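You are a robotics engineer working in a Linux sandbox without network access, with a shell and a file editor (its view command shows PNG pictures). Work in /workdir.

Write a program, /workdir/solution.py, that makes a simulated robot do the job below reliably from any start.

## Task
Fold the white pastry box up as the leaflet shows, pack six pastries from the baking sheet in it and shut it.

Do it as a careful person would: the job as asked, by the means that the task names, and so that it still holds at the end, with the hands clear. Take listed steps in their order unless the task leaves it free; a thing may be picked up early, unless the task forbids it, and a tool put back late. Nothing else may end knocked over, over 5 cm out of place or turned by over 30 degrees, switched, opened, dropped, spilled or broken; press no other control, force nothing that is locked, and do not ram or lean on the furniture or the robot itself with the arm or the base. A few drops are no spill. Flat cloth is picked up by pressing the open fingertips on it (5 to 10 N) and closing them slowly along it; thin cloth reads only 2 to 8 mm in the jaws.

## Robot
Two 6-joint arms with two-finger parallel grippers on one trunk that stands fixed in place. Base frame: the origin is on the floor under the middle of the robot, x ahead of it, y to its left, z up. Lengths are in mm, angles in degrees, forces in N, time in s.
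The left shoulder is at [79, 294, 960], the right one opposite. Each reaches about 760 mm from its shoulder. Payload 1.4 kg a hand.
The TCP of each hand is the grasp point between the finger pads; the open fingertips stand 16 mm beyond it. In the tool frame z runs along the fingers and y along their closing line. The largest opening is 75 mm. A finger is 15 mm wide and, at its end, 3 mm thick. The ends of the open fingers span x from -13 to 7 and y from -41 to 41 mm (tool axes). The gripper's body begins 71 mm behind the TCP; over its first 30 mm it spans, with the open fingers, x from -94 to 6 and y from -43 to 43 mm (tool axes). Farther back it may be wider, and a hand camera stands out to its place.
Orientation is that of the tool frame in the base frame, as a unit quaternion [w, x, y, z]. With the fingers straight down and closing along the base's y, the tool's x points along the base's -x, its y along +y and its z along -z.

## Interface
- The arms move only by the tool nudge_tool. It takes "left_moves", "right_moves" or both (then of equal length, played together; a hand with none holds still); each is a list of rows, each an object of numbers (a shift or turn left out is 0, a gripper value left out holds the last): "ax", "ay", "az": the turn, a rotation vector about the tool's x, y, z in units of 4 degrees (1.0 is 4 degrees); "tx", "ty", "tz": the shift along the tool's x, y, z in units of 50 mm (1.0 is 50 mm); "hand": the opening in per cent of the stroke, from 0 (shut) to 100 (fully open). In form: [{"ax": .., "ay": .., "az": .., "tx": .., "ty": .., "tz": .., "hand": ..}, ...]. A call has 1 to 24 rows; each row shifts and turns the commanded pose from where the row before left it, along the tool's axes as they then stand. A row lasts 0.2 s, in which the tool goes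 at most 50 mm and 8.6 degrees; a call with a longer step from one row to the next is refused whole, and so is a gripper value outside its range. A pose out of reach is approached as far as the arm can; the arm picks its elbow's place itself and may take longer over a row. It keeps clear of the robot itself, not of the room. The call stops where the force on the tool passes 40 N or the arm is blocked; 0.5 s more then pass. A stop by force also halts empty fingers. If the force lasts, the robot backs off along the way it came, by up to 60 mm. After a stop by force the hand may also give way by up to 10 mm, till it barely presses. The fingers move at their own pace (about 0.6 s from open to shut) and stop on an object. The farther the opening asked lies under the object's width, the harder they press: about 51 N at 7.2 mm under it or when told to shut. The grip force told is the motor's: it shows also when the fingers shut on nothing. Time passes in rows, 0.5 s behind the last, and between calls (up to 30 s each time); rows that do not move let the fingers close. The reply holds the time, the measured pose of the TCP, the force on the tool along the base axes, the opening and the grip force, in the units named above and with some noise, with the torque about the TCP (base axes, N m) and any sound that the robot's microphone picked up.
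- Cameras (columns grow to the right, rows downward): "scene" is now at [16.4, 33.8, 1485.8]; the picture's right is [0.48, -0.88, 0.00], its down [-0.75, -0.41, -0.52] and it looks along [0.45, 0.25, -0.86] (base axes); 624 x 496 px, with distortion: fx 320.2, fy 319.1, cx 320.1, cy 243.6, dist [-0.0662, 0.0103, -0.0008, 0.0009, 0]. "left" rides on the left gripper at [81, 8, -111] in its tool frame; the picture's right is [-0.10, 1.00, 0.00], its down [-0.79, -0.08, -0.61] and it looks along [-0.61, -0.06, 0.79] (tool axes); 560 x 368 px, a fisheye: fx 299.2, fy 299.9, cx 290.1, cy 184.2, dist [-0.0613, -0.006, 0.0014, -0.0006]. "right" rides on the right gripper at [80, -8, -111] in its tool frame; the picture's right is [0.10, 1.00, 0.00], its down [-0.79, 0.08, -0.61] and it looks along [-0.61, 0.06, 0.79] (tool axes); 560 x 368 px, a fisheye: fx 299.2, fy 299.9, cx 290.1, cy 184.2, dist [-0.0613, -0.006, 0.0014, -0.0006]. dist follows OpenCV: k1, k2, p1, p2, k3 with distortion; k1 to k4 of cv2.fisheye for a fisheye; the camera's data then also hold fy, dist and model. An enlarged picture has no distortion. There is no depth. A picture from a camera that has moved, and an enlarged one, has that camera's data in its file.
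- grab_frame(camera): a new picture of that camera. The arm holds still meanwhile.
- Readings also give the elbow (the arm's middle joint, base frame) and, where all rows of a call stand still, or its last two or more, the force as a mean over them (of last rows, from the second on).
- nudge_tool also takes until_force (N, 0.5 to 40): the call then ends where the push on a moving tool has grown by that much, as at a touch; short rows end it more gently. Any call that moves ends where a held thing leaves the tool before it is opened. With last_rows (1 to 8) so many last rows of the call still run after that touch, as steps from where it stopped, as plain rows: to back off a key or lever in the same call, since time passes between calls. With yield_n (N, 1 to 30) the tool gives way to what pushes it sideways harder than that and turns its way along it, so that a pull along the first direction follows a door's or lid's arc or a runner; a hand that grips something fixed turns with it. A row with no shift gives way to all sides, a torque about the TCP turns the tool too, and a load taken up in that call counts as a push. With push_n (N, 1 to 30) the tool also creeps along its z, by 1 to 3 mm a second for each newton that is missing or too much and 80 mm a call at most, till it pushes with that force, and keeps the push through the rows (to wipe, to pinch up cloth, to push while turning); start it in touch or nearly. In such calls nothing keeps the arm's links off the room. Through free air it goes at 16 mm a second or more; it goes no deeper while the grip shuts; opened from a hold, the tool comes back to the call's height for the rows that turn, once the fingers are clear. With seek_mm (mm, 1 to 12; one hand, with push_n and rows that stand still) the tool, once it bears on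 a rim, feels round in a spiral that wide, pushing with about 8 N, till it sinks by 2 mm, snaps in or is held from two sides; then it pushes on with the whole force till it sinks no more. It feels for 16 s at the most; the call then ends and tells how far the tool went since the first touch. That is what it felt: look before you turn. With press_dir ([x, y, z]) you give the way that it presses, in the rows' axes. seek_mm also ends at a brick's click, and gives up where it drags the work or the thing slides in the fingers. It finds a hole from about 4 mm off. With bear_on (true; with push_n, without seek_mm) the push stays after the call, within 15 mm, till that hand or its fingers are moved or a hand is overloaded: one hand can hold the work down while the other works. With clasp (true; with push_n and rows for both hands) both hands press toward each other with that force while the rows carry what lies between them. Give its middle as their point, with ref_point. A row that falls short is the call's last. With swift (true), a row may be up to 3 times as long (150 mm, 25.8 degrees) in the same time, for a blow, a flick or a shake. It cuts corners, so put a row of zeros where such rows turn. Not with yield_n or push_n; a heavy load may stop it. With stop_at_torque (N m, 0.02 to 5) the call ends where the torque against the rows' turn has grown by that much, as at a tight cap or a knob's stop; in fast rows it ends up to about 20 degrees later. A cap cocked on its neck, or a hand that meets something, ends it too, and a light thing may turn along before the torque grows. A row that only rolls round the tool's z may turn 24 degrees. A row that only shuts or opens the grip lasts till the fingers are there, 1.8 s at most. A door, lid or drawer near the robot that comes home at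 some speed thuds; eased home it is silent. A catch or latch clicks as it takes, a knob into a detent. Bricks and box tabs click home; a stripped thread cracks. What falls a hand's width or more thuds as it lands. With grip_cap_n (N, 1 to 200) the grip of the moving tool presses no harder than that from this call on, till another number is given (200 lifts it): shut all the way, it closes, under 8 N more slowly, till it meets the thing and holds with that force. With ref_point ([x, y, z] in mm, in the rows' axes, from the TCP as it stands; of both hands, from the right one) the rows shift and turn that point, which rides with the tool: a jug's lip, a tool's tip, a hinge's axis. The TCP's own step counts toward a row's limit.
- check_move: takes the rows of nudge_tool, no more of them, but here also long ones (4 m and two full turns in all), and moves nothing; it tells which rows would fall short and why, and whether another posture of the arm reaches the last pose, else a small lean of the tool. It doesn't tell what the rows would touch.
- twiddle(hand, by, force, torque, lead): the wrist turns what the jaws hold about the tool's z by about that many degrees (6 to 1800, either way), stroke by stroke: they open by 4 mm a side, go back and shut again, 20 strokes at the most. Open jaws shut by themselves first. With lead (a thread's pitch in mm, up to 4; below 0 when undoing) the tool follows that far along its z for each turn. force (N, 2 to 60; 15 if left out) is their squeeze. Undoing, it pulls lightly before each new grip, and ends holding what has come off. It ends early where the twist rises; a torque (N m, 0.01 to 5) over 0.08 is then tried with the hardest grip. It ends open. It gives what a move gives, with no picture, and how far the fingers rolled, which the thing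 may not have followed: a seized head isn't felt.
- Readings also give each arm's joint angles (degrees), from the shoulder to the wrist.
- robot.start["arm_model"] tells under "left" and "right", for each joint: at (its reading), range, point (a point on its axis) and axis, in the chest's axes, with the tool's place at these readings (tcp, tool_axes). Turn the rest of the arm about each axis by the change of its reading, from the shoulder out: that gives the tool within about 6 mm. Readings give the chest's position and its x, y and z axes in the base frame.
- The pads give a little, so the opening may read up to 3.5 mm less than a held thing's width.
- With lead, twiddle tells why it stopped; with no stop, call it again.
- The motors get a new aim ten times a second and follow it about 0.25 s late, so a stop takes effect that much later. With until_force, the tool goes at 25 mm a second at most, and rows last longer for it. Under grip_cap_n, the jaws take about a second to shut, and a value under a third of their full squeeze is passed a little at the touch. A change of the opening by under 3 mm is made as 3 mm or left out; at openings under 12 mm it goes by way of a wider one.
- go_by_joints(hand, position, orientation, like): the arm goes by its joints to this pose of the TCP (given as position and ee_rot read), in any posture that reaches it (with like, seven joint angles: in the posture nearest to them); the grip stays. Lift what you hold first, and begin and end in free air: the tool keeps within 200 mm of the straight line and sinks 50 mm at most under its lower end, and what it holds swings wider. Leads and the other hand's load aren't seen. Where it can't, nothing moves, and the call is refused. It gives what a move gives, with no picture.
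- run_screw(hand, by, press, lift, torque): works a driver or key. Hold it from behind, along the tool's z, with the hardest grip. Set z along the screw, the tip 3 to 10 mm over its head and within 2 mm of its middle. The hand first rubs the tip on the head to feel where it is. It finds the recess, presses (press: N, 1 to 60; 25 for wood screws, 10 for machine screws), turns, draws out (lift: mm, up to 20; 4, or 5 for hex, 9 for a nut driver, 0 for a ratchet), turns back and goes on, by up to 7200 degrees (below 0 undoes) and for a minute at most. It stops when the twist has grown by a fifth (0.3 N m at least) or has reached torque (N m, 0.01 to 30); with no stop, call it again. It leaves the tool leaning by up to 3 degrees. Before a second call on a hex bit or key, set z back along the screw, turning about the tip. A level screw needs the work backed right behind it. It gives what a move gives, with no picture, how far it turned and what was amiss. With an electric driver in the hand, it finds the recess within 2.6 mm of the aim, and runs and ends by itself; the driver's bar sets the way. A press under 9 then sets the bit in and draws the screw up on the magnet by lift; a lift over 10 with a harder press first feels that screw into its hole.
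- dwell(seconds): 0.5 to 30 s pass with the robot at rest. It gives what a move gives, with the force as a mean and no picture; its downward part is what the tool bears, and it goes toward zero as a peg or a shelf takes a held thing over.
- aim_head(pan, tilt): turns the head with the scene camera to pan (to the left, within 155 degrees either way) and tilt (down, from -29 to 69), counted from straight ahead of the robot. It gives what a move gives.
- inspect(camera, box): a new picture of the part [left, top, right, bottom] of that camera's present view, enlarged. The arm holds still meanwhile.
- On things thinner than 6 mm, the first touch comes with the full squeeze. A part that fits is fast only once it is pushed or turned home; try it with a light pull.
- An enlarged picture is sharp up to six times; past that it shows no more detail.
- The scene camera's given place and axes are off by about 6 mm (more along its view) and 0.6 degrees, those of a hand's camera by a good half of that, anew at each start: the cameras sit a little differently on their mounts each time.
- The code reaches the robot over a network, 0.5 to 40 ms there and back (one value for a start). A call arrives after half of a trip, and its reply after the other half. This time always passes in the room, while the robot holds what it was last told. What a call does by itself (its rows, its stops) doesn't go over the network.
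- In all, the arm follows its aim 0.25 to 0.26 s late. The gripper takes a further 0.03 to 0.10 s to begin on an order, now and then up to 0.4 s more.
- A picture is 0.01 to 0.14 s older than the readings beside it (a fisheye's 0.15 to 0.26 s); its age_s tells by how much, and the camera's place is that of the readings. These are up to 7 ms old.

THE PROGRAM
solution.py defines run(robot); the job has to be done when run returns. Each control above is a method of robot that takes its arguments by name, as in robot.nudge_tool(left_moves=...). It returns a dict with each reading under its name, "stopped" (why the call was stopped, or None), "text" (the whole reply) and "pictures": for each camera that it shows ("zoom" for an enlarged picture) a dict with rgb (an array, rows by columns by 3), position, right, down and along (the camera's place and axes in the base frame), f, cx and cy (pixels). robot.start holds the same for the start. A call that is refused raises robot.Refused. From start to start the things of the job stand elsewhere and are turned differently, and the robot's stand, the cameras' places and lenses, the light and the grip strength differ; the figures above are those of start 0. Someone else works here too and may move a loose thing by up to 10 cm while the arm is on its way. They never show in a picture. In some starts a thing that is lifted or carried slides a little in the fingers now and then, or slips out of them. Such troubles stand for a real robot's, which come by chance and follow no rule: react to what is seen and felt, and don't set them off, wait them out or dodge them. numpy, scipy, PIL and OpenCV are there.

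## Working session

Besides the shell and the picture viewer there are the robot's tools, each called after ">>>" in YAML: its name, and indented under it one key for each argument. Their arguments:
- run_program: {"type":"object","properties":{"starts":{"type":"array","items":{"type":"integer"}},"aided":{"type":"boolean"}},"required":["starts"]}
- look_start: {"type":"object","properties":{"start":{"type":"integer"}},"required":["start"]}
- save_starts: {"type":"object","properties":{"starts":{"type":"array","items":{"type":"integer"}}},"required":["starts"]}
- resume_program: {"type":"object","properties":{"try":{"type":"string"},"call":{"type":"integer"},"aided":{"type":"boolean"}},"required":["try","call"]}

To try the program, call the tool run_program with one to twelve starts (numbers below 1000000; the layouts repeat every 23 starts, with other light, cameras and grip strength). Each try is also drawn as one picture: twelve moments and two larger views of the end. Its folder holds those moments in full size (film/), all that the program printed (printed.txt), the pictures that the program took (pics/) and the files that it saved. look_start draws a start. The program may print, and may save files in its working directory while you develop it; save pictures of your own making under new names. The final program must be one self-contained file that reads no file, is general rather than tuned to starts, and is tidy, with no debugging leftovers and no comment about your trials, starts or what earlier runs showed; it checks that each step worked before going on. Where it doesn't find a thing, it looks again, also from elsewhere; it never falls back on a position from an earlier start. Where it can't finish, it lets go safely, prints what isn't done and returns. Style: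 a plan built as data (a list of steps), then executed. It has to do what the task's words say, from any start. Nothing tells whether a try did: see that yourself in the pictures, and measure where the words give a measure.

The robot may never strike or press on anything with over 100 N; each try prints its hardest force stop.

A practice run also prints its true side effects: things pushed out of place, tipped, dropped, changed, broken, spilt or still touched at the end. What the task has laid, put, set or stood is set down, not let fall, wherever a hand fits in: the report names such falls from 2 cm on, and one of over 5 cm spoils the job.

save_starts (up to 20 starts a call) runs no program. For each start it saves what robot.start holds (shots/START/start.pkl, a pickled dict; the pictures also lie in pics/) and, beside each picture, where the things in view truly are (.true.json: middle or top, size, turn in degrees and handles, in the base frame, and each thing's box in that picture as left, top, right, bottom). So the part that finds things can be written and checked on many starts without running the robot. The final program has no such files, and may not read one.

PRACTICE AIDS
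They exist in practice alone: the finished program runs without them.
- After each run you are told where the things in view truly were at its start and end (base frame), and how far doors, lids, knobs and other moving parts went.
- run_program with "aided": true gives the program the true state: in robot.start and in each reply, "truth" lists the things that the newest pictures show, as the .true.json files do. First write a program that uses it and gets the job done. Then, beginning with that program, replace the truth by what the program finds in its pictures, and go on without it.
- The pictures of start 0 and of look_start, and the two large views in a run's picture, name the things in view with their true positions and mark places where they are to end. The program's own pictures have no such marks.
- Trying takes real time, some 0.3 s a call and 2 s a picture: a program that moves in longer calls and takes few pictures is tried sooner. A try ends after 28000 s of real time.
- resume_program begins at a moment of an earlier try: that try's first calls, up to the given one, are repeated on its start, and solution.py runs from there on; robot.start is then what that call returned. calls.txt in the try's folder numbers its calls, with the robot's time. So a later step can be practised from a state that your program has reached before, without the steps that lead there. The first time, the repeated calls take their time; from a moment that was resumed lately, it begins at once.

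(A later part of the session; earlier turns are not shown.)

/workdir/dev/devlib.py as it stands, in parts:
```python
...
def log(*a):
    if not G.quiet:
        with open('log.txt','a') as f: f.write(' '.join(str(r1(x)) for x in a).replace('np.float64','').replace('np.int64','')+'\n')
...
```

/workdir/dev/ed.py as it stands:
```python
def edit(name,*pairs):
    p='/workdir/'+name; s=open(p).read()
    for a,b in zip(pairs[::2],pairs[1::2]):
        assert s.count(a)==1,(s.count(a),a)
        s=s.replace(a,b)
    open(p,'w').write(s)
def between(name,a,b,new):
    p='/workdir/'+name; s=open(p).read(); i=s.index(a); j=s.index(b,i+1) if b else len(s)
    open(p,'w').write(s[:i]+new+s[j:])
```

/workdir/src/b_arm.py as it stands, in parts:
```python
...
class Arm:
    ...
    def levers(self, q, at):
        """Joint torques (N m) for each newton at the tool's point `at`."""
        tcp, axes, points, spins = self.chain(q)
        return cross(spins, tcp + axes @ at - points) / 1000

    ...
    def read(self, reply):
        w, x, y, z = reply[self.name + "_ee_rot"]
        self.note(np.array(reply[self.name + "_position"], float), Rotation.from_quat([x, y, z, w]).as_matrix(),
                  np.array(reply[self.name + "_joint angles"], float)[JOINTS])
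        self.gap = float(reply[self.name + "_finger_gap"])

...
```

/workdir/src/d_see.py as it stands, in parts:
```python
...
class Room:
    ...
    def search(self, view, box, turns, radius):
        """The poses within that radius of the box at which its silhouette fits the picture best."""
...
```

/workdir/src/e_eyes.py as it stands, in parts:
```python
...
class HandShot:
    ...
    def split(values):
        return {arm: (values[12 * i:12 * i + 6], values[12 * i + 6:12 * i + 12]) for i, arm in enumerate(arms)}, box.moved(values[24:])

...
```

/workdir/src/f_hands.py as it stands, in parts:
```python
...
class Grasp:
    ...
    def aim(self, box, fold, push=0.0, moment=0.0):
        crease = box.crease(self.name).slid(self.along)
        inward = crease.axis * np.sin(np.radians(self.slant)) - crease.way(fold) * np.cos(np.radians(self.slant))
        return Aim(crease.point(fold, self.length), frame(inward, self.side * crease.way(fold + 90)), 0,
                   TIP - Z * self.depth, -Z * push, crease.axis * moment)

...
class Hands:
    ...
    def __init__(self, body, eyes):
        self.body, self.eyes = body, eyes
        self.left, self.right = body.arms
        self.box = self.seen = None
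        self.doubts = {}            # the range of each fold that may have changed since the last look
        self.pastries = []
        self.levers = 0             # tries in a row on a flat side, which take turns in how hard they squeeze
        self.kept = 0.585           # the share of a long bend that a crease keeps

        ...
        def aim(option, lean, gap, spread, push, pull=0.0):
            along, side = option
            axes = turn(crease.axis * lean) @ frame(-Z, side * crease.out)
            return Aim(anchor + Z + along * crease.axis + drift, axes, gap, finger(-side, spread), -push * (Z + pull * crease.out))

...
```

```bash
cd /workdir; diff <(sed -n '/def lever/,/def bend_side/p' old/src5/f_hands.py) <(sed -n '/def lever/,/def bend_side/p' src/f_hands.py); for s in 23 25 32 40; do echo "--- $s"; W=190 dev/lg 080_$s 1 3 | grep -v "pressed\|ASTRAY\|reset" | cut -c1-150; done
```

```text
4a5
>         squeeze, self.levers = (10, 14)[self.levers % 2] if flat else 9, self.levers + 1 if flat else 0
19c20
<         wide = min(STROKE, opening + 9)
---
>         wide, drift = min(STROKE, opening + 9), np.zeros(3)
24c25
<             return Aim(anchor + Z + along * crease.axis, axes, gap, finger(-side, spread), -push * (Z + pull * crease.out))
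---
>             return Aim(anchor + Z + along * crease.axis + drift, axes, gap, finger(-side, spread), -push * (Z + pull * crease.out))
34,36c35,39
<         self.press(arm, aim(option, first - 1, wide, wide, force))
<         self.body.insist(arm, aim(option, first, opening - 9, opening, force, 0.25), rest=2, grip_cap_n=15 if flat else 9)
<         log('  lever', option, angle, 'gap', arm.gap, 'exp', opening, arm.miss())  #D
---
>         drift = self.press(arm, aim(option, first - 1, wide, wide, force))
>         tell = lambda what: log('    ', what, self.body.reply['left_gripper_force'], 'gap', arm.gap, 'anchor', self.box.local(arm.pose(finger(-option[1], arm.gap))[0]), 'outer', self.box.local(arm.pose(finger(option[1], arm.gap))[0]), 'F', arm.push() @ self.box.axes, spy(self, 'bw ls rs'))  #D
>         log('  lever', option, angle, 'exp', opening, drift); tell('pressed')  #D
>         self.body.insist(arm, aim(option, first - 1, opening - 9, opening, force, 0.2), rest=2, grip_cap_n=squeeze)
>         tell('closed')  #D
38c41,42
<         self.body.go(arm, *[aim(option, lean, gap - tight, gap, force, 0.25) for lean, gap in stroke[1::2] + stroke[-1:]], pace=20)
---
>         self.body.go(arm, *[aim(option, lean, gap - tight, gap, force, 0.2) for lean, gap in stroke[1::2] + stroke[-1:]], pace=12)
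>         tell('stroke')  #D
--- 23
== 1 prise a side up (call 48)
 pose [ 362.4 309.6 -105.4] here margin 15.0 of 1
 lever ((25.0), -1) 0.0 exp 51.6 [ 1.5 -1.6 0. ]
 closed 9.9 gap 49.0 anchor [ 97.5 -25.7 3.9] outer [146.4 -25.6 1.5] F [ -3.6 0. -16.9] box [ 2.4 -0.2 0.5] rs=-0 ls?=0 bw=0
 stroke 0.2 gap 38.9 anchor [ 98.1 -25.4 5.4] outer [131.7 -25.5 25.1] F [ -3.3 0.2 -16.1] box [-0.1 0.7 -0.1] rs=6 ls?=0 bw=0
[63 92s] q294/309 [ 363. 310.6 -105.5] rs=4 | err [-0.4 0.2 0.1] 
 pose [ 363. 310.6 -105.5] here margin 15.0 of 1
 lever ((25.0), -1) 4.3 exp 51.3 [2.1 0.2 0. ]
 closed 12.7 gap 50.9 anchor [ 95. -28.1 3.7] outer [145.8 -28.3 1.4] F [ -3.7 0.1 -16.6] box [2.3 0. 0.4] rs=7 ls?=0 bw=0
 stroke 3.7 gap 43.4 anchor [ 98.1 -27.7 5.6] outer [135.1 -27.8 28.3] F [ -4. 0.1 -16.2] box [-0.1 0.5 0.1] rs=43 ls?=0 bw=0
[78 111s] q294/309 [ 363.5 310.8 -105.4] rs=18 | err [ 0. 0.2 -0. ] 
 pose [ 363.5 310.8 -105.4] here margin 15.0 of 1
 lever ((25.0), -1) 18.1 exp 68.0 [ 2. -1.1 0. ]
 closed 8.7 gap 68.2 anchor [ 74. -25.9 3.6] outer [142.1 -25.9 1.6] F [ -2.7 -0.1 -17. ] box [0.5 0.1 0.4] rs=20 ls?=0 bw=0
 stroke 6.1 gap 49.7 anchor [ 75.7 -25.6 6.6] outer [114.3 -25.6 37.8] F [ -2.8 0.5 -18. ] box [0.5 0.2 0.3] rs=83 ls=0 bw=0
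[94 130s] q290/305 [ 363.4 310.7 -105.4] rs=43 | err [-0.1 0. -0.1] 
== 2 prise the left side up (call 94)
 pose [400. 290. -92.] margin 12.0 of 1
 take ('right side', 43.1, 1, -42, -20=14.0), 35)
 pinch 2.4 [ 0.7 -0.5 0.4] [-0.1 0.1 0.1]
[106 150s] q310/327 [401.2 304.1 -91.7] rs=47 | err [-0.5 0.3 -0. ] 
 pose [401.2 304.1 -91.7] here margin 15.0 of 1
 lever ((-25.0), 1) 0.0 exp 51.6 [ 0.2 -0.6 0. ]
 closed 6.3 gap 50.4 anchor [-95.5 -24.3 4.3] outer [-145.8 -24. 1.6] F [ 4.2 0.4 -17.1] box [-2. 0.6 -0.2] rs?=45 ls=1 bw=0
 stroke 0.0 gap 41.8 anchor [-97.6 -24.1 5.1] outer [-133.5 -24.2 26.5] F [ 4.4 -0.1 -16.1] box [ 1. 1. -0.1] rs?=45 ls=4 bw=0
[121 168s] q301/305 [402. 302.8 -91.5] ls=4 | err [-0.2 0. 0.3] 
 pose [402. 302.8 -91.5] here margin 15.0 of 1
 lever ((-25.0), 1) 3.8 exp 51.4 [-0.5 1.3 0. ]
 closed 9.3 gap 49.2 anchor [-96.7 -25. 4.5] outer [-145.8 -24.6 1.8] F [ 4.2 0.3 -17. ] box [-2.2 0.1 -0.3] rs?=45 ls=4 bw=0
 stroke 0.1 gap 39.8 anchor [-99.4 -25. 5. ] outer [-133.5 -25. 25.5] F [ 4.5 -0.2 -16.3] box [0.5 0.8 0.1] rs?=45 ls=14 bw=0
[136 185s] q293/298 [402.6 301.7 -91.4] ls=15 | err [-0.3 0.2 0. ] 
 pose [402.6 301.7 -91.4] here margin 15.0 of 1
 lever ((-25.0), 1) 14.6 exp 68.0 [ 2.1 -0.7 0. ]
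 closed 9.3 gap 63.6 anchor [-78. -22.6 4.4] outer [-141.6 -22.5 3.1] F [ 3.8 0.1 -17.3] box [0.4 0.6 0.2] rs?=45 ls=15 bw=0
 stroke 0.0 gap 47.8 anchor [-82.6 -22.7 5.8] outer [-120.8 -23. 34.5] F [ 5. 0.3 -15.5] box [2.5 0.8 0.1] rs=48 ls=69 bw=0
[151 203s] q293/299 [403.1 298.7 -91.3] ls=38 | err [-0.4 0.1 -0.1] 
== 3 prise the right side up (call 151)
--- 25
== 1 prise a side up (call 48)
 pose [425. 265. -20.1] margin 12.0 of 1
 dragged [ 7.1 -3.6 2.2] [ -2.9 4. -10.2]
[59 94s] q329/348 [451.8 204.7 -27.6] | err [ 0.7 -0.4 -0.5] 
 pose [451.8 204.7 -27.6] here margin 15.0 of 1
 lever ((-25.0), -1) 0.0 exp 51.6 [ 1.6 -1.3 0. ]
 closed 13.2 gap 46.8 anchor [-98.1 -26. 5.2] outer [-144.9 -26. 3. ] F [ 5.2 0.7 -21.2] box [-1.3 -0.3 0.3] rs?=0 ls=0 bw=0
 stroke 0.1 gap 36.3 anchor [-101.3 -26. 6.6] outer [-132. -25.9 25.9] F [ 4.2 -0.2 -16.9] box [-0.6 -0.7 0.3] rs?=0 ls=10 bw=0
[76 122s] q310/330 [451.9 204.6 -27.7] ls=10 | err [ 1. 0.3 -0.2] 
 pose [451.9 204.6 -27.7] here margin 9.2 of 1
 lever ((25.0), -1) 9.7 exp 68.0 [1.1 0.3 0. ]
 closed 11.8 gap 67.8 anchor [-76.2 23.3 4.9] outer [-144. 24. 4.4] F [ 4.4 0.7 -19.3] box [-0.7 -0.6 0.3] rs?=0 ls=11 bw=0
 stroke 0.0 gap 53.5 anchor [-82.8 23.1 7.2] outer [-123.9 23.3 41.4] F [ 4.1 0.3 -17.7] box [ 0.3 -0.3 0.4] rs?=0 ls=62 bw=0
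[92 148s] q310/329 [452.9 204. -27.6] ls=31 | err [ 0.9 -0.1 -0.5] 
== 2 prise the left side up (call 92)
== 3 prise the right side up (call 92)
 pose [400. 290. -92.] margin 12.0 of 1
 take ('left side', 43.1, -1, 42, 0=14.0), 45)
 pinch 2.4 [2.8 2.2 1.7] [ 0.8 -0.9 -1.5]
[104 169s] q258/262 [401.1 272.2 -91.4] ls=51 | err [ 1.4 1.1 -0.5] ls+3
 pose [401.1 272.2 -91.4] here margin 15.0 of 1
 lever ((25.0), -1) 0.0 exp 51.6 [ 0.8 -1.1 0. ]
 closed 14.3 gap 49.8 anchor [ 95. -24.9 5.6] outer [144.8 -24.6 3.1] F [ -3.9 0.2 -17.4] box [ 3.9 -1.6 0.5] rs=1 ls?=48 bw=0
 stroke 0.1 gap 40.7 anchor [ 96.6 -24.6 5.6] outer [131.5 -24.4 26.6] F [ -3.6 -0.2 -17.4] box [ 0.6 -1.1 0.2] rs=12 ls?=48 bw=0
[119 189s] q247/252 [401.3 272.9 -91.4] rs=11 | err [ 1.3 0.9 -0.2] ls+3
 pose [401.3 272.9 -91.4] here margin 15.0 of 1
 lever ((25.0), -1) 11.3 exp 68.0 [ 0.5 -0.6 0. ]
 closed 13.7 gap 66.5 anchor [ 74.1 -25.7 5.1] outer [140.6 -25.3 3.3] F [ -3.2 0. -17.4] box [ 1.2 -1.3 0.2] rs=13 ls?=48 bw=0
 stroke 0.1 gap 50.5 anchor [ 78.5 -24.9 6. ] outer [118.6 -25. 36.6] F [ -3.3 0.4 -17.3] box [-0.8 -1. 0.1] rs=67 ls=48 bw=0
[134 208s] q241/244 [401.9 274.6 -91.5] rs=34 | err [ 1.5 0.9 -0.2] ls+3
--- 32
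== 1 prise a side up (call 48)
 pose [425. 265. -72.9] margin 12.0 of 1
 dragged [ 3.2 -1.8 -0.3] [-0.6 4.6 -9.1]
[59 89s] q300/315 [423.5 209.4 -77.3] | err [-0.5 -0.2 0.2] 
 pose [423.5 209.4 -77.3] here margin 15.0 of 1
 lever ((-25.0), 1) 0.0 exp 51.6 [ 0.5 -0.6 0. ]
 closed 7.0 gap 49.5 anchor [-95.4 -25.3 2.2] outer [-144.9 -25.4 -0.4] F [ 3.5 0.3 -16.3] box [-2.2 0.3 -0.7] rs?=0 ls=0 bw=0
 stroke 0.1 gap 40.5 anchor [-96. -25.7 3.9] outer [-131. -25.8 24.3] F [ 3.5 0.4 -15.9] box [-2.2 0.3 -0.7] rs?=0 ls=0 bw=0
[74 106s] q301/316 [422.8 211.2 -77.5] ls=-0 | err [-0.7 -0.4 0.3] 
 pose [422.8 211.2 -77.5] here margin 15.0 of 1
 lever ((-25.0), 1) -0.4 exp 51.6 [0.7 0. 0. ]
 closed 7.8 gap 48.3 anchor [-96.2 -25.8 2.4] outer [-144.4 -25.8 -0.2] F [ 3.5 0.2 -16.2] box [-2.1 0.3 -0.8] rs?=0 ls=0 bw=0
 stroke 0.0 gap 40.7 anchor [-99.8 -25.9 4.3] outer [-134.6 -25.8 25.3] F [ 4.1 0.2 -15.7] box [-0.3 0.5 -0.4] rs?=0 ls=12 bw=0
[89 124s] q302/318 [422.8 211.3 -77.6] ls=14 | err [-0.7 -0.4 0.3] 
 pose [422.8 211.3 -77.6] here margin 15.0 of 1
 lever ((-25.0), 1) 14.1 exp 68.0 [ 1.2 -1.4 0. ]
 closed 9.2 gap 66.7 anchor [-76.1 -26.9 2.1] outer [-142.8 -27.2 0.7] F [ 3.1 0.3 -16.6] box [-0.2 0.6 -0.3] rs?=0 ls=12 bw=0
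 stroke 2.0 gap 49.9 anchor [-83.9 -26.9 4.9] outer [-123. -26.6 35.8] F [ 4.9 0.3 -15.5] box [ 2.8 1.2 -0.1] rs?=0 ls=59 bw=0
[104 143s] q305/321 [424.2 208.2 -77.4] ls=30 | err [-0.3 -0.2 0.3] 
== 2 prise the left side up (call 104)
== 3 prise the right side up (call 104)
 pose [400. 290. -92.] margin 12.0 of 1
 take ('left side', 43.1, -1, 0, 0=14.0), 35)
 pinch 2.3 [-1.4 -2.4 0.5] [-0.4 0.6 -0.4]
[116 160s] q256/257 [402.7 274. -91. ] ls=47 | err [-0.5 0. 0.6] 
 pose [402.7 274. -91. ] here margin 15.0 of 1
 lever ((25.0), -1) 0.0 exp 51.6 [ 2.9 -1.6 0. ]
 closed 9.1 gap 49.2 anchor [ 96.6 -20.6 3.1] outer [145.8 -20.4 0.6] F [ -3.9 0. -16.1] box [ 1.7 0.5 -0.1] rs=1 ls?=46 bw=0
 stroke 0.0 gap 39.1 anchor [ 97.3 -20.9 3.7] outer [131. -21.2 23.6] F [ -4. -0.3 -16. ] box [ 0.5 0.5 -0.1] rs=5 ls?=46 bw=0
[132 180s] q255/257 [402.8 273.8 -90.9] rs=4 | err [-0.7 0.1 0.5] 
 pose [402.8 273.8 -90.9] here margin 15.0 of 1
 lever ((25.0), -1) 4.3 exp 51.3 [ 1.3 -2.3 0. ]
 closed 14.8 gap 50.1 anchor [ 94.6 -23.1 3.4] outer [144.7 -23. 0.9] F [ -3.8 -0.1 -15.9] box [ 1.5 0.4 -0.2] rs=6 ls?=46 bw=0
 stroke 0.1 gap 40.7 anchor [ 96.9 -23.5 3.7] outer [131.9 -23.8 24.5] F [ -3.9 -0.2 -16.5] box [ 1.5 0.4 -0.2] rs=6 ls?=46 bw=0
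[148 200s] q256/259 [402.6 272.9 -90.7] rs=5 | err [-0.6 0.1 0.2] 
 pose [402.6 272.9 -90.7] here margin 15.0 of 1
 lever ((25.0), -1) 4.9 exp 51.2 [ 1. -0. 0.]
 closed 7.4 gap 49.5 anchor [ 95.6 -25.8 3.2] outer [145.1 -25.5 0.7] F [ -4.1 0.1 -16.1] box [ 1.9 0.6 -0. ] rs=6 ls?=46 bw=-0
 stroke 0.0 gap 39.6 anchor [ 98.3 -25. 3.8] outer [132.4 -25.3 23.9] F [ -4.4 0.1 -15.4] box [-2.6 1.6 -0.4] rs=6 ls?=46 bw=0
[164 220s] q252/253 [403.5 275.8 -90.9] rs=6 | err [-0.8 0.1 0.6] 
 pose [403.5 275.8 -90.9] here margin 15.0 of 1
 lever ((25.0), -1) 6.0 exp 68.0 [-1.1 -1.2 0. ]
 closed 9.6 gap 66.7 anchor [ 76.3 -25.6 3.4] outer [143. -25.3 1.3] F [ -3.2 -0.1 -16.6] box [-0.2 0.8 -0.4] rs=7 ls?=45 bw=0
 stroke 0.0 gap 52.2 anchor [ 83. -25.6 4.3] outer [123.7 -25.8 36.9] F [ -4.7 0.2 -15.7] box [-0.4 1.1 -0.5] rs=61 ls=45 bw=0
[179 239s] q242/243 [403.9 277. -91. ] rs=30 | err [-0.7 0.1 0.6] 
--- 40
== 1 prise a side up (call 47)
 pose [440. 280. -89.3] margin 12.0 of 1
 dragged [-10.1 -10.2 0.3] [ 4.5 4.3 -11.5]
[58 87s] q311/346 [405.4 247.6 -96.6] | err [-2.2 0.6 0.3] 
 pose [405.4 247.6 -96.6] here margin 15.0 of 1
 lever ((-25.0), 1) 0.0 exp 51.6 [0.2 2.4 0. ]
 closed 11.8 gap 50.5 anchor [-96.9 -24.4 3.7] outer [-147.3 -24.1 1.5] F [ 3.9 -0. -16.7] box [-2.3 1.9 -0.3] rs?=0 ls=0 bw=-0
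 stroke 0.2 gap 39.5 anchor [-97.3 -23.7 5.2] outer [-131.5 -23.9 25. ] F [ 3.3 -0.6 -16.5] box [ 0.4 2.3 -0.3] rs?=0 ls=9 bw=0
[74 106s] q302/320 [405.7 247.6 -96.6] ls=9 | err [-1.9 0.6 0.2] 
 pose [405.7 247.6 -96.6] here margin 15.0 of 1
 lever ((-25.0), 1) 8.6 exp 68.0 [0.6 2.3 0. ]
 closed 10.2 gap 67.3 anchor [-77. -27.4 3.7] outer [-144.2 -27.4 1.8] F [ 3.1 -0.1 -17. ] box [-0.6 1.9 -0.3] rs?=0 ls=9 bw=0
 stroke 0.0 gap 54.0 anchor [-78.1 -26.1 5.8] outer [-120.9 -25.8 38.7] F [ 2.8 0.3 -17.9] box [3.7 3.2 0. ] rs=0 ls=10 bw=0
[89 124s] q294/320 [406.4 244.1 -96.3] ls=10 | err [-2.2 0.6 0.1] 
 pose [406.4 244.1 -96.3] here margin 15.0 of 1
 lever ((-25.0), 1) 9.7 exp 68.0 [ 1.1 -0.3 0. ]
 closed 8.0 gap 65.7 anchor [-77.4 -25.3 3.7] outer [-143.1 -25.2 2.6] F [ 3.4 -0.1 -17.2] box [ 0.6 2.3 -0. ] rs?=0 ls=11 bw=0
 stroke 0.1 gap 51.7 anchor [-80.9 -24.2 5.6] outer [-121.2 -24.2 38. ] F [ 4.2 -0.1 -16.7] box [4.4 3. 0.4] rs=0 ls=22 bw=0
[104 143s] q301/328 [407.1 239.5 -95.9] ls=25 | err [-1.9 0.2 0.1] ls+3
== 2 prise the left side up (call 104)
== 3 prise the right side up (call 104)
 pose [400. 290. -92.] margin 12.0 of 1
 take ('left side', 43.1, -1, 0, 20=14.0), 35)
 pinch 2.3 [-1.4 -2.5 3.4] [-0.3 0.2 -0.7]
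[116 159s] q299/311 [399.3 269.7 -91.7] ls=46 | err [-2.1 0.6 0.1] 
 pose [399.3 269.7 -91.7] here margin 15.0 of 1
 lever ((25.0), -1) 0.0 exp 51.6 [0.5 0.1 0. ]
 closed 7.3 gap 50.9 anchor [ 95.8 -24.6 4.2] outer [146.6 -24.1 1.7] F [ -4.1 0.4 -17.1] box [ 2.3 1.8 -0.1] rs=0 ls?=45 bw=0
 stroke 0.1 gap 42.2 anchor [ 95.5 -24.5 4.7] outer [131.7 -24.7 26.4] F [ -3.9 -0.2 -16.7] box [ 0.3 2.5 -0.3] rs=0 ls?=45 bw=0
[131 178s] q301/311 [399.9 269.8 -91.7] rs=1 | err [-2. 0.4 0.3] 
 pose [399.9 269.8 -91.7] here margin 15.0 of 1
 lever ((25.0), -1) 1.5 exp 51.5 [-0.5 0.3 0. ]
 closed 13.7 gap 52.1 anchor [ 93.5 -25.8 4.5] outer [145.6 -25.4 1.9] F [ -4.1 0.2 -16.9] box [1.9 1.8 0.1] rs=0 ls?=44 bw=0
 stroke 0.0 gap 42.9 anchor [ 93.4 -25.1 4.9] outer [130.5 -25.2 26.5] F [ -3.3 -0.1 -17. ] box [-0.4 2.5 -0.2] rs=8 ls=44 bw=0
[146 197s] q289/302 [400.2 270.5 -91.7] rs=6 | err [-2.1 0.3 0.2] 
 pose [400.2 270.5 -91.7] here margin 15.0 of 1
 lever ((25.0), -1) 6.0 exp 68.0 [ 1.6 -2.8 0. ]
 closed 12.4 gap 68.0 anchor [ 76.2 -23. 4.3] outer [144.2 -23. 1.9] F [ -3.1 -0.2 -17.1] box [ 0.8 2.2 -0.1] rs=8 ls?=44 bw=0
 stroke 0.2 gap 54.0 anchor [ 75.7 -22.8 5.2] outer [118.5 -22.7 38.2] F [ -2.1 0.3 -18.5] box [-2.4 2.4 -0.5] rs=9 ls=44 bw=0
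[162 217s] q291/302 [400.8 272.6 -91.8] rs=7 | err [-2. 0.4 0.2] 
 pose [400.8 272.6 -91.8] here margin 15.0 of 1
 lever ((25.0), -1) 7.4 exp 68.0 [-0.3 -1.1 0. ]
 closed 9.7 gap 66.5 anchor [ 76.5 -24.5 4.1] outer [143. -24.6 2.7] F [ -3.4 0.2 -17.1] box [ 0.1 2.1 -0.1] rs=11 ls?=44 bw=0
 stroke 0.1 gap 51.7 anchor [ 77.7 -24.3 5.1] outer [118.7 -24.3 36.5] F [ -3. 0.4 -17.3] box [-4.7 3.3 -0.5] rs=14 ls=44 bw=0
[177 237s] q284/298 [402.3 277.5 -92.2] rs=13 | err [-2.1 0.6 0.1] 
 pose [402.3 277.5 -92.2] here margin 15.0 of 1
 lever ((25.0), -1) 13.2 exp 68.0 [1.6 0.8 0. ]
 closed 8.3 gap 70.3 anchor [ 72.4 -25.6 4.1] outer [142.7 -25.5 2. ] F [ -3.3 0.2 -17.3] box [ 0.6 2.1 -0.2] rs=14 ls?=44 bw=0
 stroke 0.0 gap 54.3 anchor [ 76.2 -25.4 5.2] outer [119.6 -25.4 37.8] F [ -3.4 0.7 -17.2] box [-2.3 3.1 -0.4] rs=63 ls=44 bw=0
[192 257s] q283/292 [403.2 280.1 -92.3] rs=31 | err [-2.1 0.3 0. ] 
```

```bash
cd /workdir; ls runs | tail -60 | tr '\n' ' '; echo; cat > dev/levstat.py <<'E'
import sys,re,glob
for pat in sys.argv[1:]:
  for d in sorted(glob.glob(f'/workdir/runs/{pat}_start*')):
    try: L=open(d+'/log.txt').read().split('\n')
    except: continue
    out=[];step=None;cur=None
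    for l in L:
        m=re.match(r'== (\d+)',l)
        if m:
            step=int(m[1])
            if step in(2,3) and out and out[-1]!='|': out.append('|')
        m=re.match(r'\s*lever \(.*?\) (-?[\d.]+)',l.replace('((','(').replace('), ',', ',1))
        if m: cur=float(m[1])
        elif cur is not None and l.startswith('['):
            m=re.search(r'\] (?:.*?)([lr]s)=(-?\d+)',l); out.append(f'{cur:.0f}>{m[2] if m else "?"}'); cur=None
    if out: print(d.split('/')[-1],' '.join(out))
E
python3 dev/levstat.py '05?' '06?' '07?' '08?'
```

```text
046_start20 047_start20 048_start20 049_start20 050_start20 051_start20 052_start20 053_start20 054_start20 055_start20 056_start20 057_start20 058_start20 059_start10 059_start11 059_start13 059_start16 059_start17 059_start22 059_start5 059_start8 060_start11 060_start15 060_start2 060_start21 061_start0 061_start12 061_start20 061_start9 062_start20 063_start1 063_start11 063_start12 063_start20 064_start12 065_start12 066_start20 067_start20 068_start20 069_start1 069_start11 069_start3 069_start4 070_start18 070_start19 070_start6 070_start7 071_start19 072_start19 073_start19 074_start19 075_start19 076_start19 077_start19 078_start19 079_start19 080_start23 080_start25 080_start32 080_start40 
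060_start15 0>5 5>30 | 0>12 12>29 |
060_start2 0>15 15>39 | 0>3 4>5 4>6 6>10 10>15 14>23 |
060_start21 0>14 14>31 | 0>13 14>38 |
061_start0 0>12 12>34 | 0>15 15>45 |
061_start12 0>8 8>29 | 0>8 8>29
061_start20 0>17 17>35 | 0>2 2>3 4>12 12>21 21>32
061_start9 0>14 14>36 | 0>12 12>13 13>37
063_start11 0>4 4>14 14>31 | 0>17 17>35 |
063_start12 0>8 8>31 | 0>3 3>13 13>34
063_start20 0>12 12>12 12>33 | 0>11 11>32
069_start1 0>-0 -0>10 10>31 | 0>15 15>40
069_start11 0>6 6>30 | 0>7 7>36 |
069_start3 0>14 14>30 | 0>15 16>40
069_start4 0>13 13>34 | 0>13 13>41 |
070_start18 0>12 12>37 | 0>16 16>42
070_start19 0>2 2>1 1>2 2>2 2>1 1>2 2>3 3>8 8>9 8>9
070_start6 0>12 12>32 | 0>14 14>39
070_start7 0>10 10>29 | 0>14 14>39
071_start19 0>2 2>2 2>3
072_start19 0>1 1>1
073_start19 0>1
074_start19 0>1
075_start19 0>0
076_start19 0>7
077_start19 0>3 3>2
078_start19 0>8 8>6 6>6
079_start19 0>10 10>33 |
080_start23 0>4 4>18 18>43 | 0>4 4>15 15>38 |
080_start25 0>10 10>31 | 0>11 11>34
080_start32 0>-0 -0>14 14>30 | 0>4 4>5 5>6 6>30
080_start40 0>9 9>10 10>25 | 0>1 2>6 6>7 7>13 13>31
```

```bash
cd /workdir; cp -r src old/src6; cat > /tmp/e.py <<'E'
exec(open('/workdir/dev/ed.py').read())
edit('src/f_hands.py',
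"""        self.levers = 0             # tries in a row on a flat side, which take turns in how hard they squeeze
""","""        self.levers = []            # the tries to prise a side up; like ones take turns in being brisk and gentle
""",
"""        squeeze, self.levers = (10, 14)[self.levers % 2] if flat else 9, self.levers + 1 if flat else 0
""","""        gentle, self.levers = self.levers.count((name, flat)) % 2, self.levers + [(name, flat)]
        squeeze, dip, drag, pace = (13, 1, 0.2, 12) if gentle else (15 if flat else 9, 0, 0.25, 20)
""",
"aim(option, first - 1, opening - 9, opening, force, 0.2), rest=2","aim(option, first - dip, opening - 9, opening, force, drag), rest=2",
"gap, force, 0.2) for lean, gap in stroke[1::2] + stroke[-1:]], pace=12)","gap, force, drag) for lean, gap in stroke[1::2] + stroke[-1:]], pace=pace)")
E
python3 /tmp/e.py; grep -n "levers\|drag" src/f_hands.py; cat src/d_see.py | head -150
```

```text
62:        self.levers = []            # the tries to prise a side up; like ones take turns in being brisk and gentle
166:    def drag_toward(self, goal, force=10):
184:        log('    dragged', arm.miss(), arm.push())  #D
210:        gentle, self.levers = self.levers.count((name, flat)) % 2, self.levers + [(name, flat)]
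211:        squeeze, dip, drag, pace = (13, 1, 0.2, 12) if gentle else (15 if flat else 9, 0, 0.25, 20)
244:        self.body.insist(arm, aim(option, first - dip, opening - 9, opening, force, drag), rest=2, grip_cap_n=squeeze)
247:        self.body.go(arm, *[aim(option, lean, gap - tight, gap, force, drag) for lean, gap in stroke[1::2] + stroke[-1:]], pace=pace)

# ---------------------------------------------------------------- cameras

@dataclass
class View:
    """A picture with its camera's place and axes (columns: right, down, along)."""
    lens: dict
    place: np.ndarray
    axes: np.ndarray
    hidden: np.ndarray = None       # pixels where the robot itself may show

    @classmethod
    def of(cls, picture):
        axes = np.column_stack([picture["right"], picture["down"], picture["along"]])
        return cls(picture, np.array(picture["position"], float), Rotation.from_matrix(axes).as_matrix())

    @property
    def rgb(self):
        return self.lens["rgb"]

    def moved(self, change):
        return replace(self, place=self.place + change[:3], axes=turn(change[3:]) @ self.axes)

    def onto(self, points, height):
        """Where the rays through the points meet the level at that height."""
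        rays = points - self.place
        return self.place + rays * (height - self.place[2]) / rays[..., 2:]

    def pixels(self, points):
        lens, local = self.lens, (np.asarray(points, float) - self.place) @ self.axes
        depth = np.maximum(local[..., 2], 1.0)
        x, y = local[..., 0] / depth, local[..., 1] / depth
        if lens.get("model") == "fisheye":
            radius = np.maximum(np.hypot(local[..., 0], local[..., 1]), 1e-9)
            angle = np.minimum(np.arctan2(radius, local[..., 2]), 1.6)
            scale = angle * (1 + sum(k * angle ** (2 * i + 2) for i, k in enumerate(lens["dist"]))) / radius
            x, y = local[..., 0] * scale, local[..., 1] * scale
        elif lens.get("model") == "radial":
            k1, k2, p1, p2, k3 = lens["dist"]
            square = x * x + y * y
            gain = 1 + k1 * square + k2 * square ** 2 + k3 * square ** 3
            x, y = (x * gain + 2 * p1 * x * y + p2 * (square + 2 * x * x),
                    y * gain + 2 * p2 * x * y + p1 * (square + 2 * y * y))
        return np.stack([lens["f"] * x + lens["cx"], lens.get("fy", lens["f"]) * y + lens["cy"]], -1)


def sample(image, pixels, outside=None):
    columns, rows = np.ascontiguousarray(np.moveaxis(pixels, -1, 0), np.float32)
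    if outside is None:
        return cv2.remap(image, columns, rows, cv2.INTER_LINEAR, borderMode=cv2.BORDER_REPLICATE)
    return cv2.remap(image, columns, rows, cv2.INTER_NEAREST, borderValue=outside)


def hand_parts(gap):
    """Corners of convex pieces that enclose the gripper, in the tool frame."""
    finger = [(6, 0, 16), (-5, 0, 16), (6, 2.5, 16), (-5, 2.5, 16), (6, 0, -12), (6, 6, -12), (-28, 6, -12), (-28, 0, -12)]
    root = finger[4:] + [(6, 25, -55), (6, 0, -65), (-65, 25, -52), (-90, 25, -65), (-90, 0, -65), (6, 25, -65)]
    parts = [(np.array(part, float) + vec(0, gap / 2, 0)) * vec(1, side, 1) for side in (1, -1) for part in (finger, root)]
    return parts + [np.array([(x, y, z) for x in (-94, 8) for y in (-45, 45) for z in (-64, -100)], float)]


def arm_parts(arm):
    """Corners of convex pieces that enclose the whole arm, in the base frame."""
    tcp, axes, joints, _ = arm.chain(arm.true_angles())
    ball = unit(np.array([corner for corner in product((-1, 0, 1), repeat=3) if np.abs(corner).sum() % 2], float))
    links = [np.vstack([joints[i] + radius * ball, joints[i + 1] + radius * ball]) for i, radius in enumerate((75, 80, 85, 65, 60))]
    mount = np.vstack([arm.camera[0] + 32 * ball, vec(-20, 0, -160) + 14 * ball])
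    return links + [part @ axes.T + tcp for part in hand_parts(arm.gap) + [BULK[BULK[:, 0] < 10], mount]]


def filled(corners):
    first, second = np.triu_indices(len(corners), 1)
    return np.vstack([corners] + [corners[first] * t + corners[second] * (1 - t) for t in (0.25, 0.5, 0.75)])


def paint(view, parts, grow):
    mask = np.zeros(view.rgb.shape[:2], np.uint8)
    for corners in parts:
        pixels = np.clip(view.pixels(filled(corners)), -4000, 4000)
        cv2.fillConvexPoly(mask, cv2.convexHull(pixels.round().astype(np.int32)), 1)
    return cv2.dilate(mask, np.ones((2 * grow + 1, 2 * grow + 1), np.uint8))


def colours(view):
    """Maps that shadows hardly change: tint (blue against red) and lack of green; and the brightness."""
    red, green, blue = np.moveaxis(np.log(cv2.GaussianBlur(view.rgb.astype(np.float32), (0, 0), 0.7) + 8), -1, 0)
    return blue - red, 0.62 * red + 0.38 * blue - green, blue


# ---------------------------------------------------------------- the table, seen from above

CELL = 4.0
GROUND = np.stack([*np.meshgrid(np.arange(100, 950, CELL), np.arange(-620, 860, CELL), indexing="ij")], -1)
GROUND = np.dstack([GROUND, np.full(GROUND.shape[:2], TABLE)])
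UNDER_PLATE = 192.0                 # the robot's plate hides the table up to here
LOW, SOFT, TALL = 26, 120, 250      # heights of the baking sheet with its pastries, of cloth, and of anything else


def lookup(grid, points):
    cells = ((points[..., :2] - GROUND[0, 0, :2]) / CELL).round().astype(int)
    return grid[np.clip(cells[..., 0], 0, grid.shape[0] - 1), np.clip(cells[..., 1], 0, grid.shape[1] - 1)]


def distance_to(mask):
    return CELL * np.minimum(cv2.distanceTransform((~mask).astype(np.uint8), cv2.DIST_L2, 5), 999)


def opened(mask, radius):
    return distance_to(distance_to(~mask) > radius) <= radius


def patches(mask):
    count, labels = cv2.connectedComponents(mask.astype(np.uint8))
    return [labels == label for label in range(1, count)]


def from_above(view):
    """The colour maps over the table's plane, and where the picture shows it."""
    pixels = view.pixels(GROUND)
    return [sample(image, pixels) for image in colours(view)], (sample(view.hidden, pixels, 1) == 0) & (GROUND[..., 0] > UNDER_PLATE)


def silhouette(view, box):
    """The part of the table that the box hides from the camera."""
    mask = np.zeros(GROUND.shape[:2], np.uint8)
    for name, panel in PANELS.items():
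        cells = (view.onto(box.on(name, lifted(panel.outline, CARD / 2)), TABLE) - GROUND[0, 0])[:, 1::-1] / CELL
        cv2.fillPoly(mask, [(cells * 8).round().astype(np.int32)], 1, shift=3)
    return mask > 0


class Room:
    """The table top and what else stands on it."""

    def __init__(self, view):
        (tint, red, light), seen = from_above(view)
        ahead = seen & (np.abs(GROUND[..., :2] - (540, 200)) < (220, 330)).all(-1)
        self.tint = np.percentile(tint[ahead], 28)
        wood = seen & (np.abs(tint - self.tint) < 0.17)
        self.red, self.light = np.median(red[wood & ahead]), np.median(light[wood & ahead])
        wood = opened(wood & (light > self.light - 0.35), 24)
        top = np.any([patch for patch in patches(wood) if (patch & ahead).any()], axis=0)
        if not top.any():
            raise Failed("the table is not to be seen")
        corners = cv2.boxPoints(cv2.minAreaRect(np.argwhere(top)[:, ::-1].astype(np.int32)))
        self.inside = distance_to(cv2.fillConvexPoly(np.zeros(top.shape, np.uint8), corners.round().astype(np.int32), 1) == 0)
        self.things = np.zeros(top.shape)
        self.chart()

    def chart(self):
```

```bash
cd /workdir; dev/mk 'G.help=False; G.most=1500; G.spy=False'; OMP_NUM_THREADS=1 python3 dev/fake.py 5 2>&1 | tail -3
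```

```text
built
all done
5 pastries 6 DONE 492 calls 1033 s; cpu 40 failed 0 !! 12 carries 11
```

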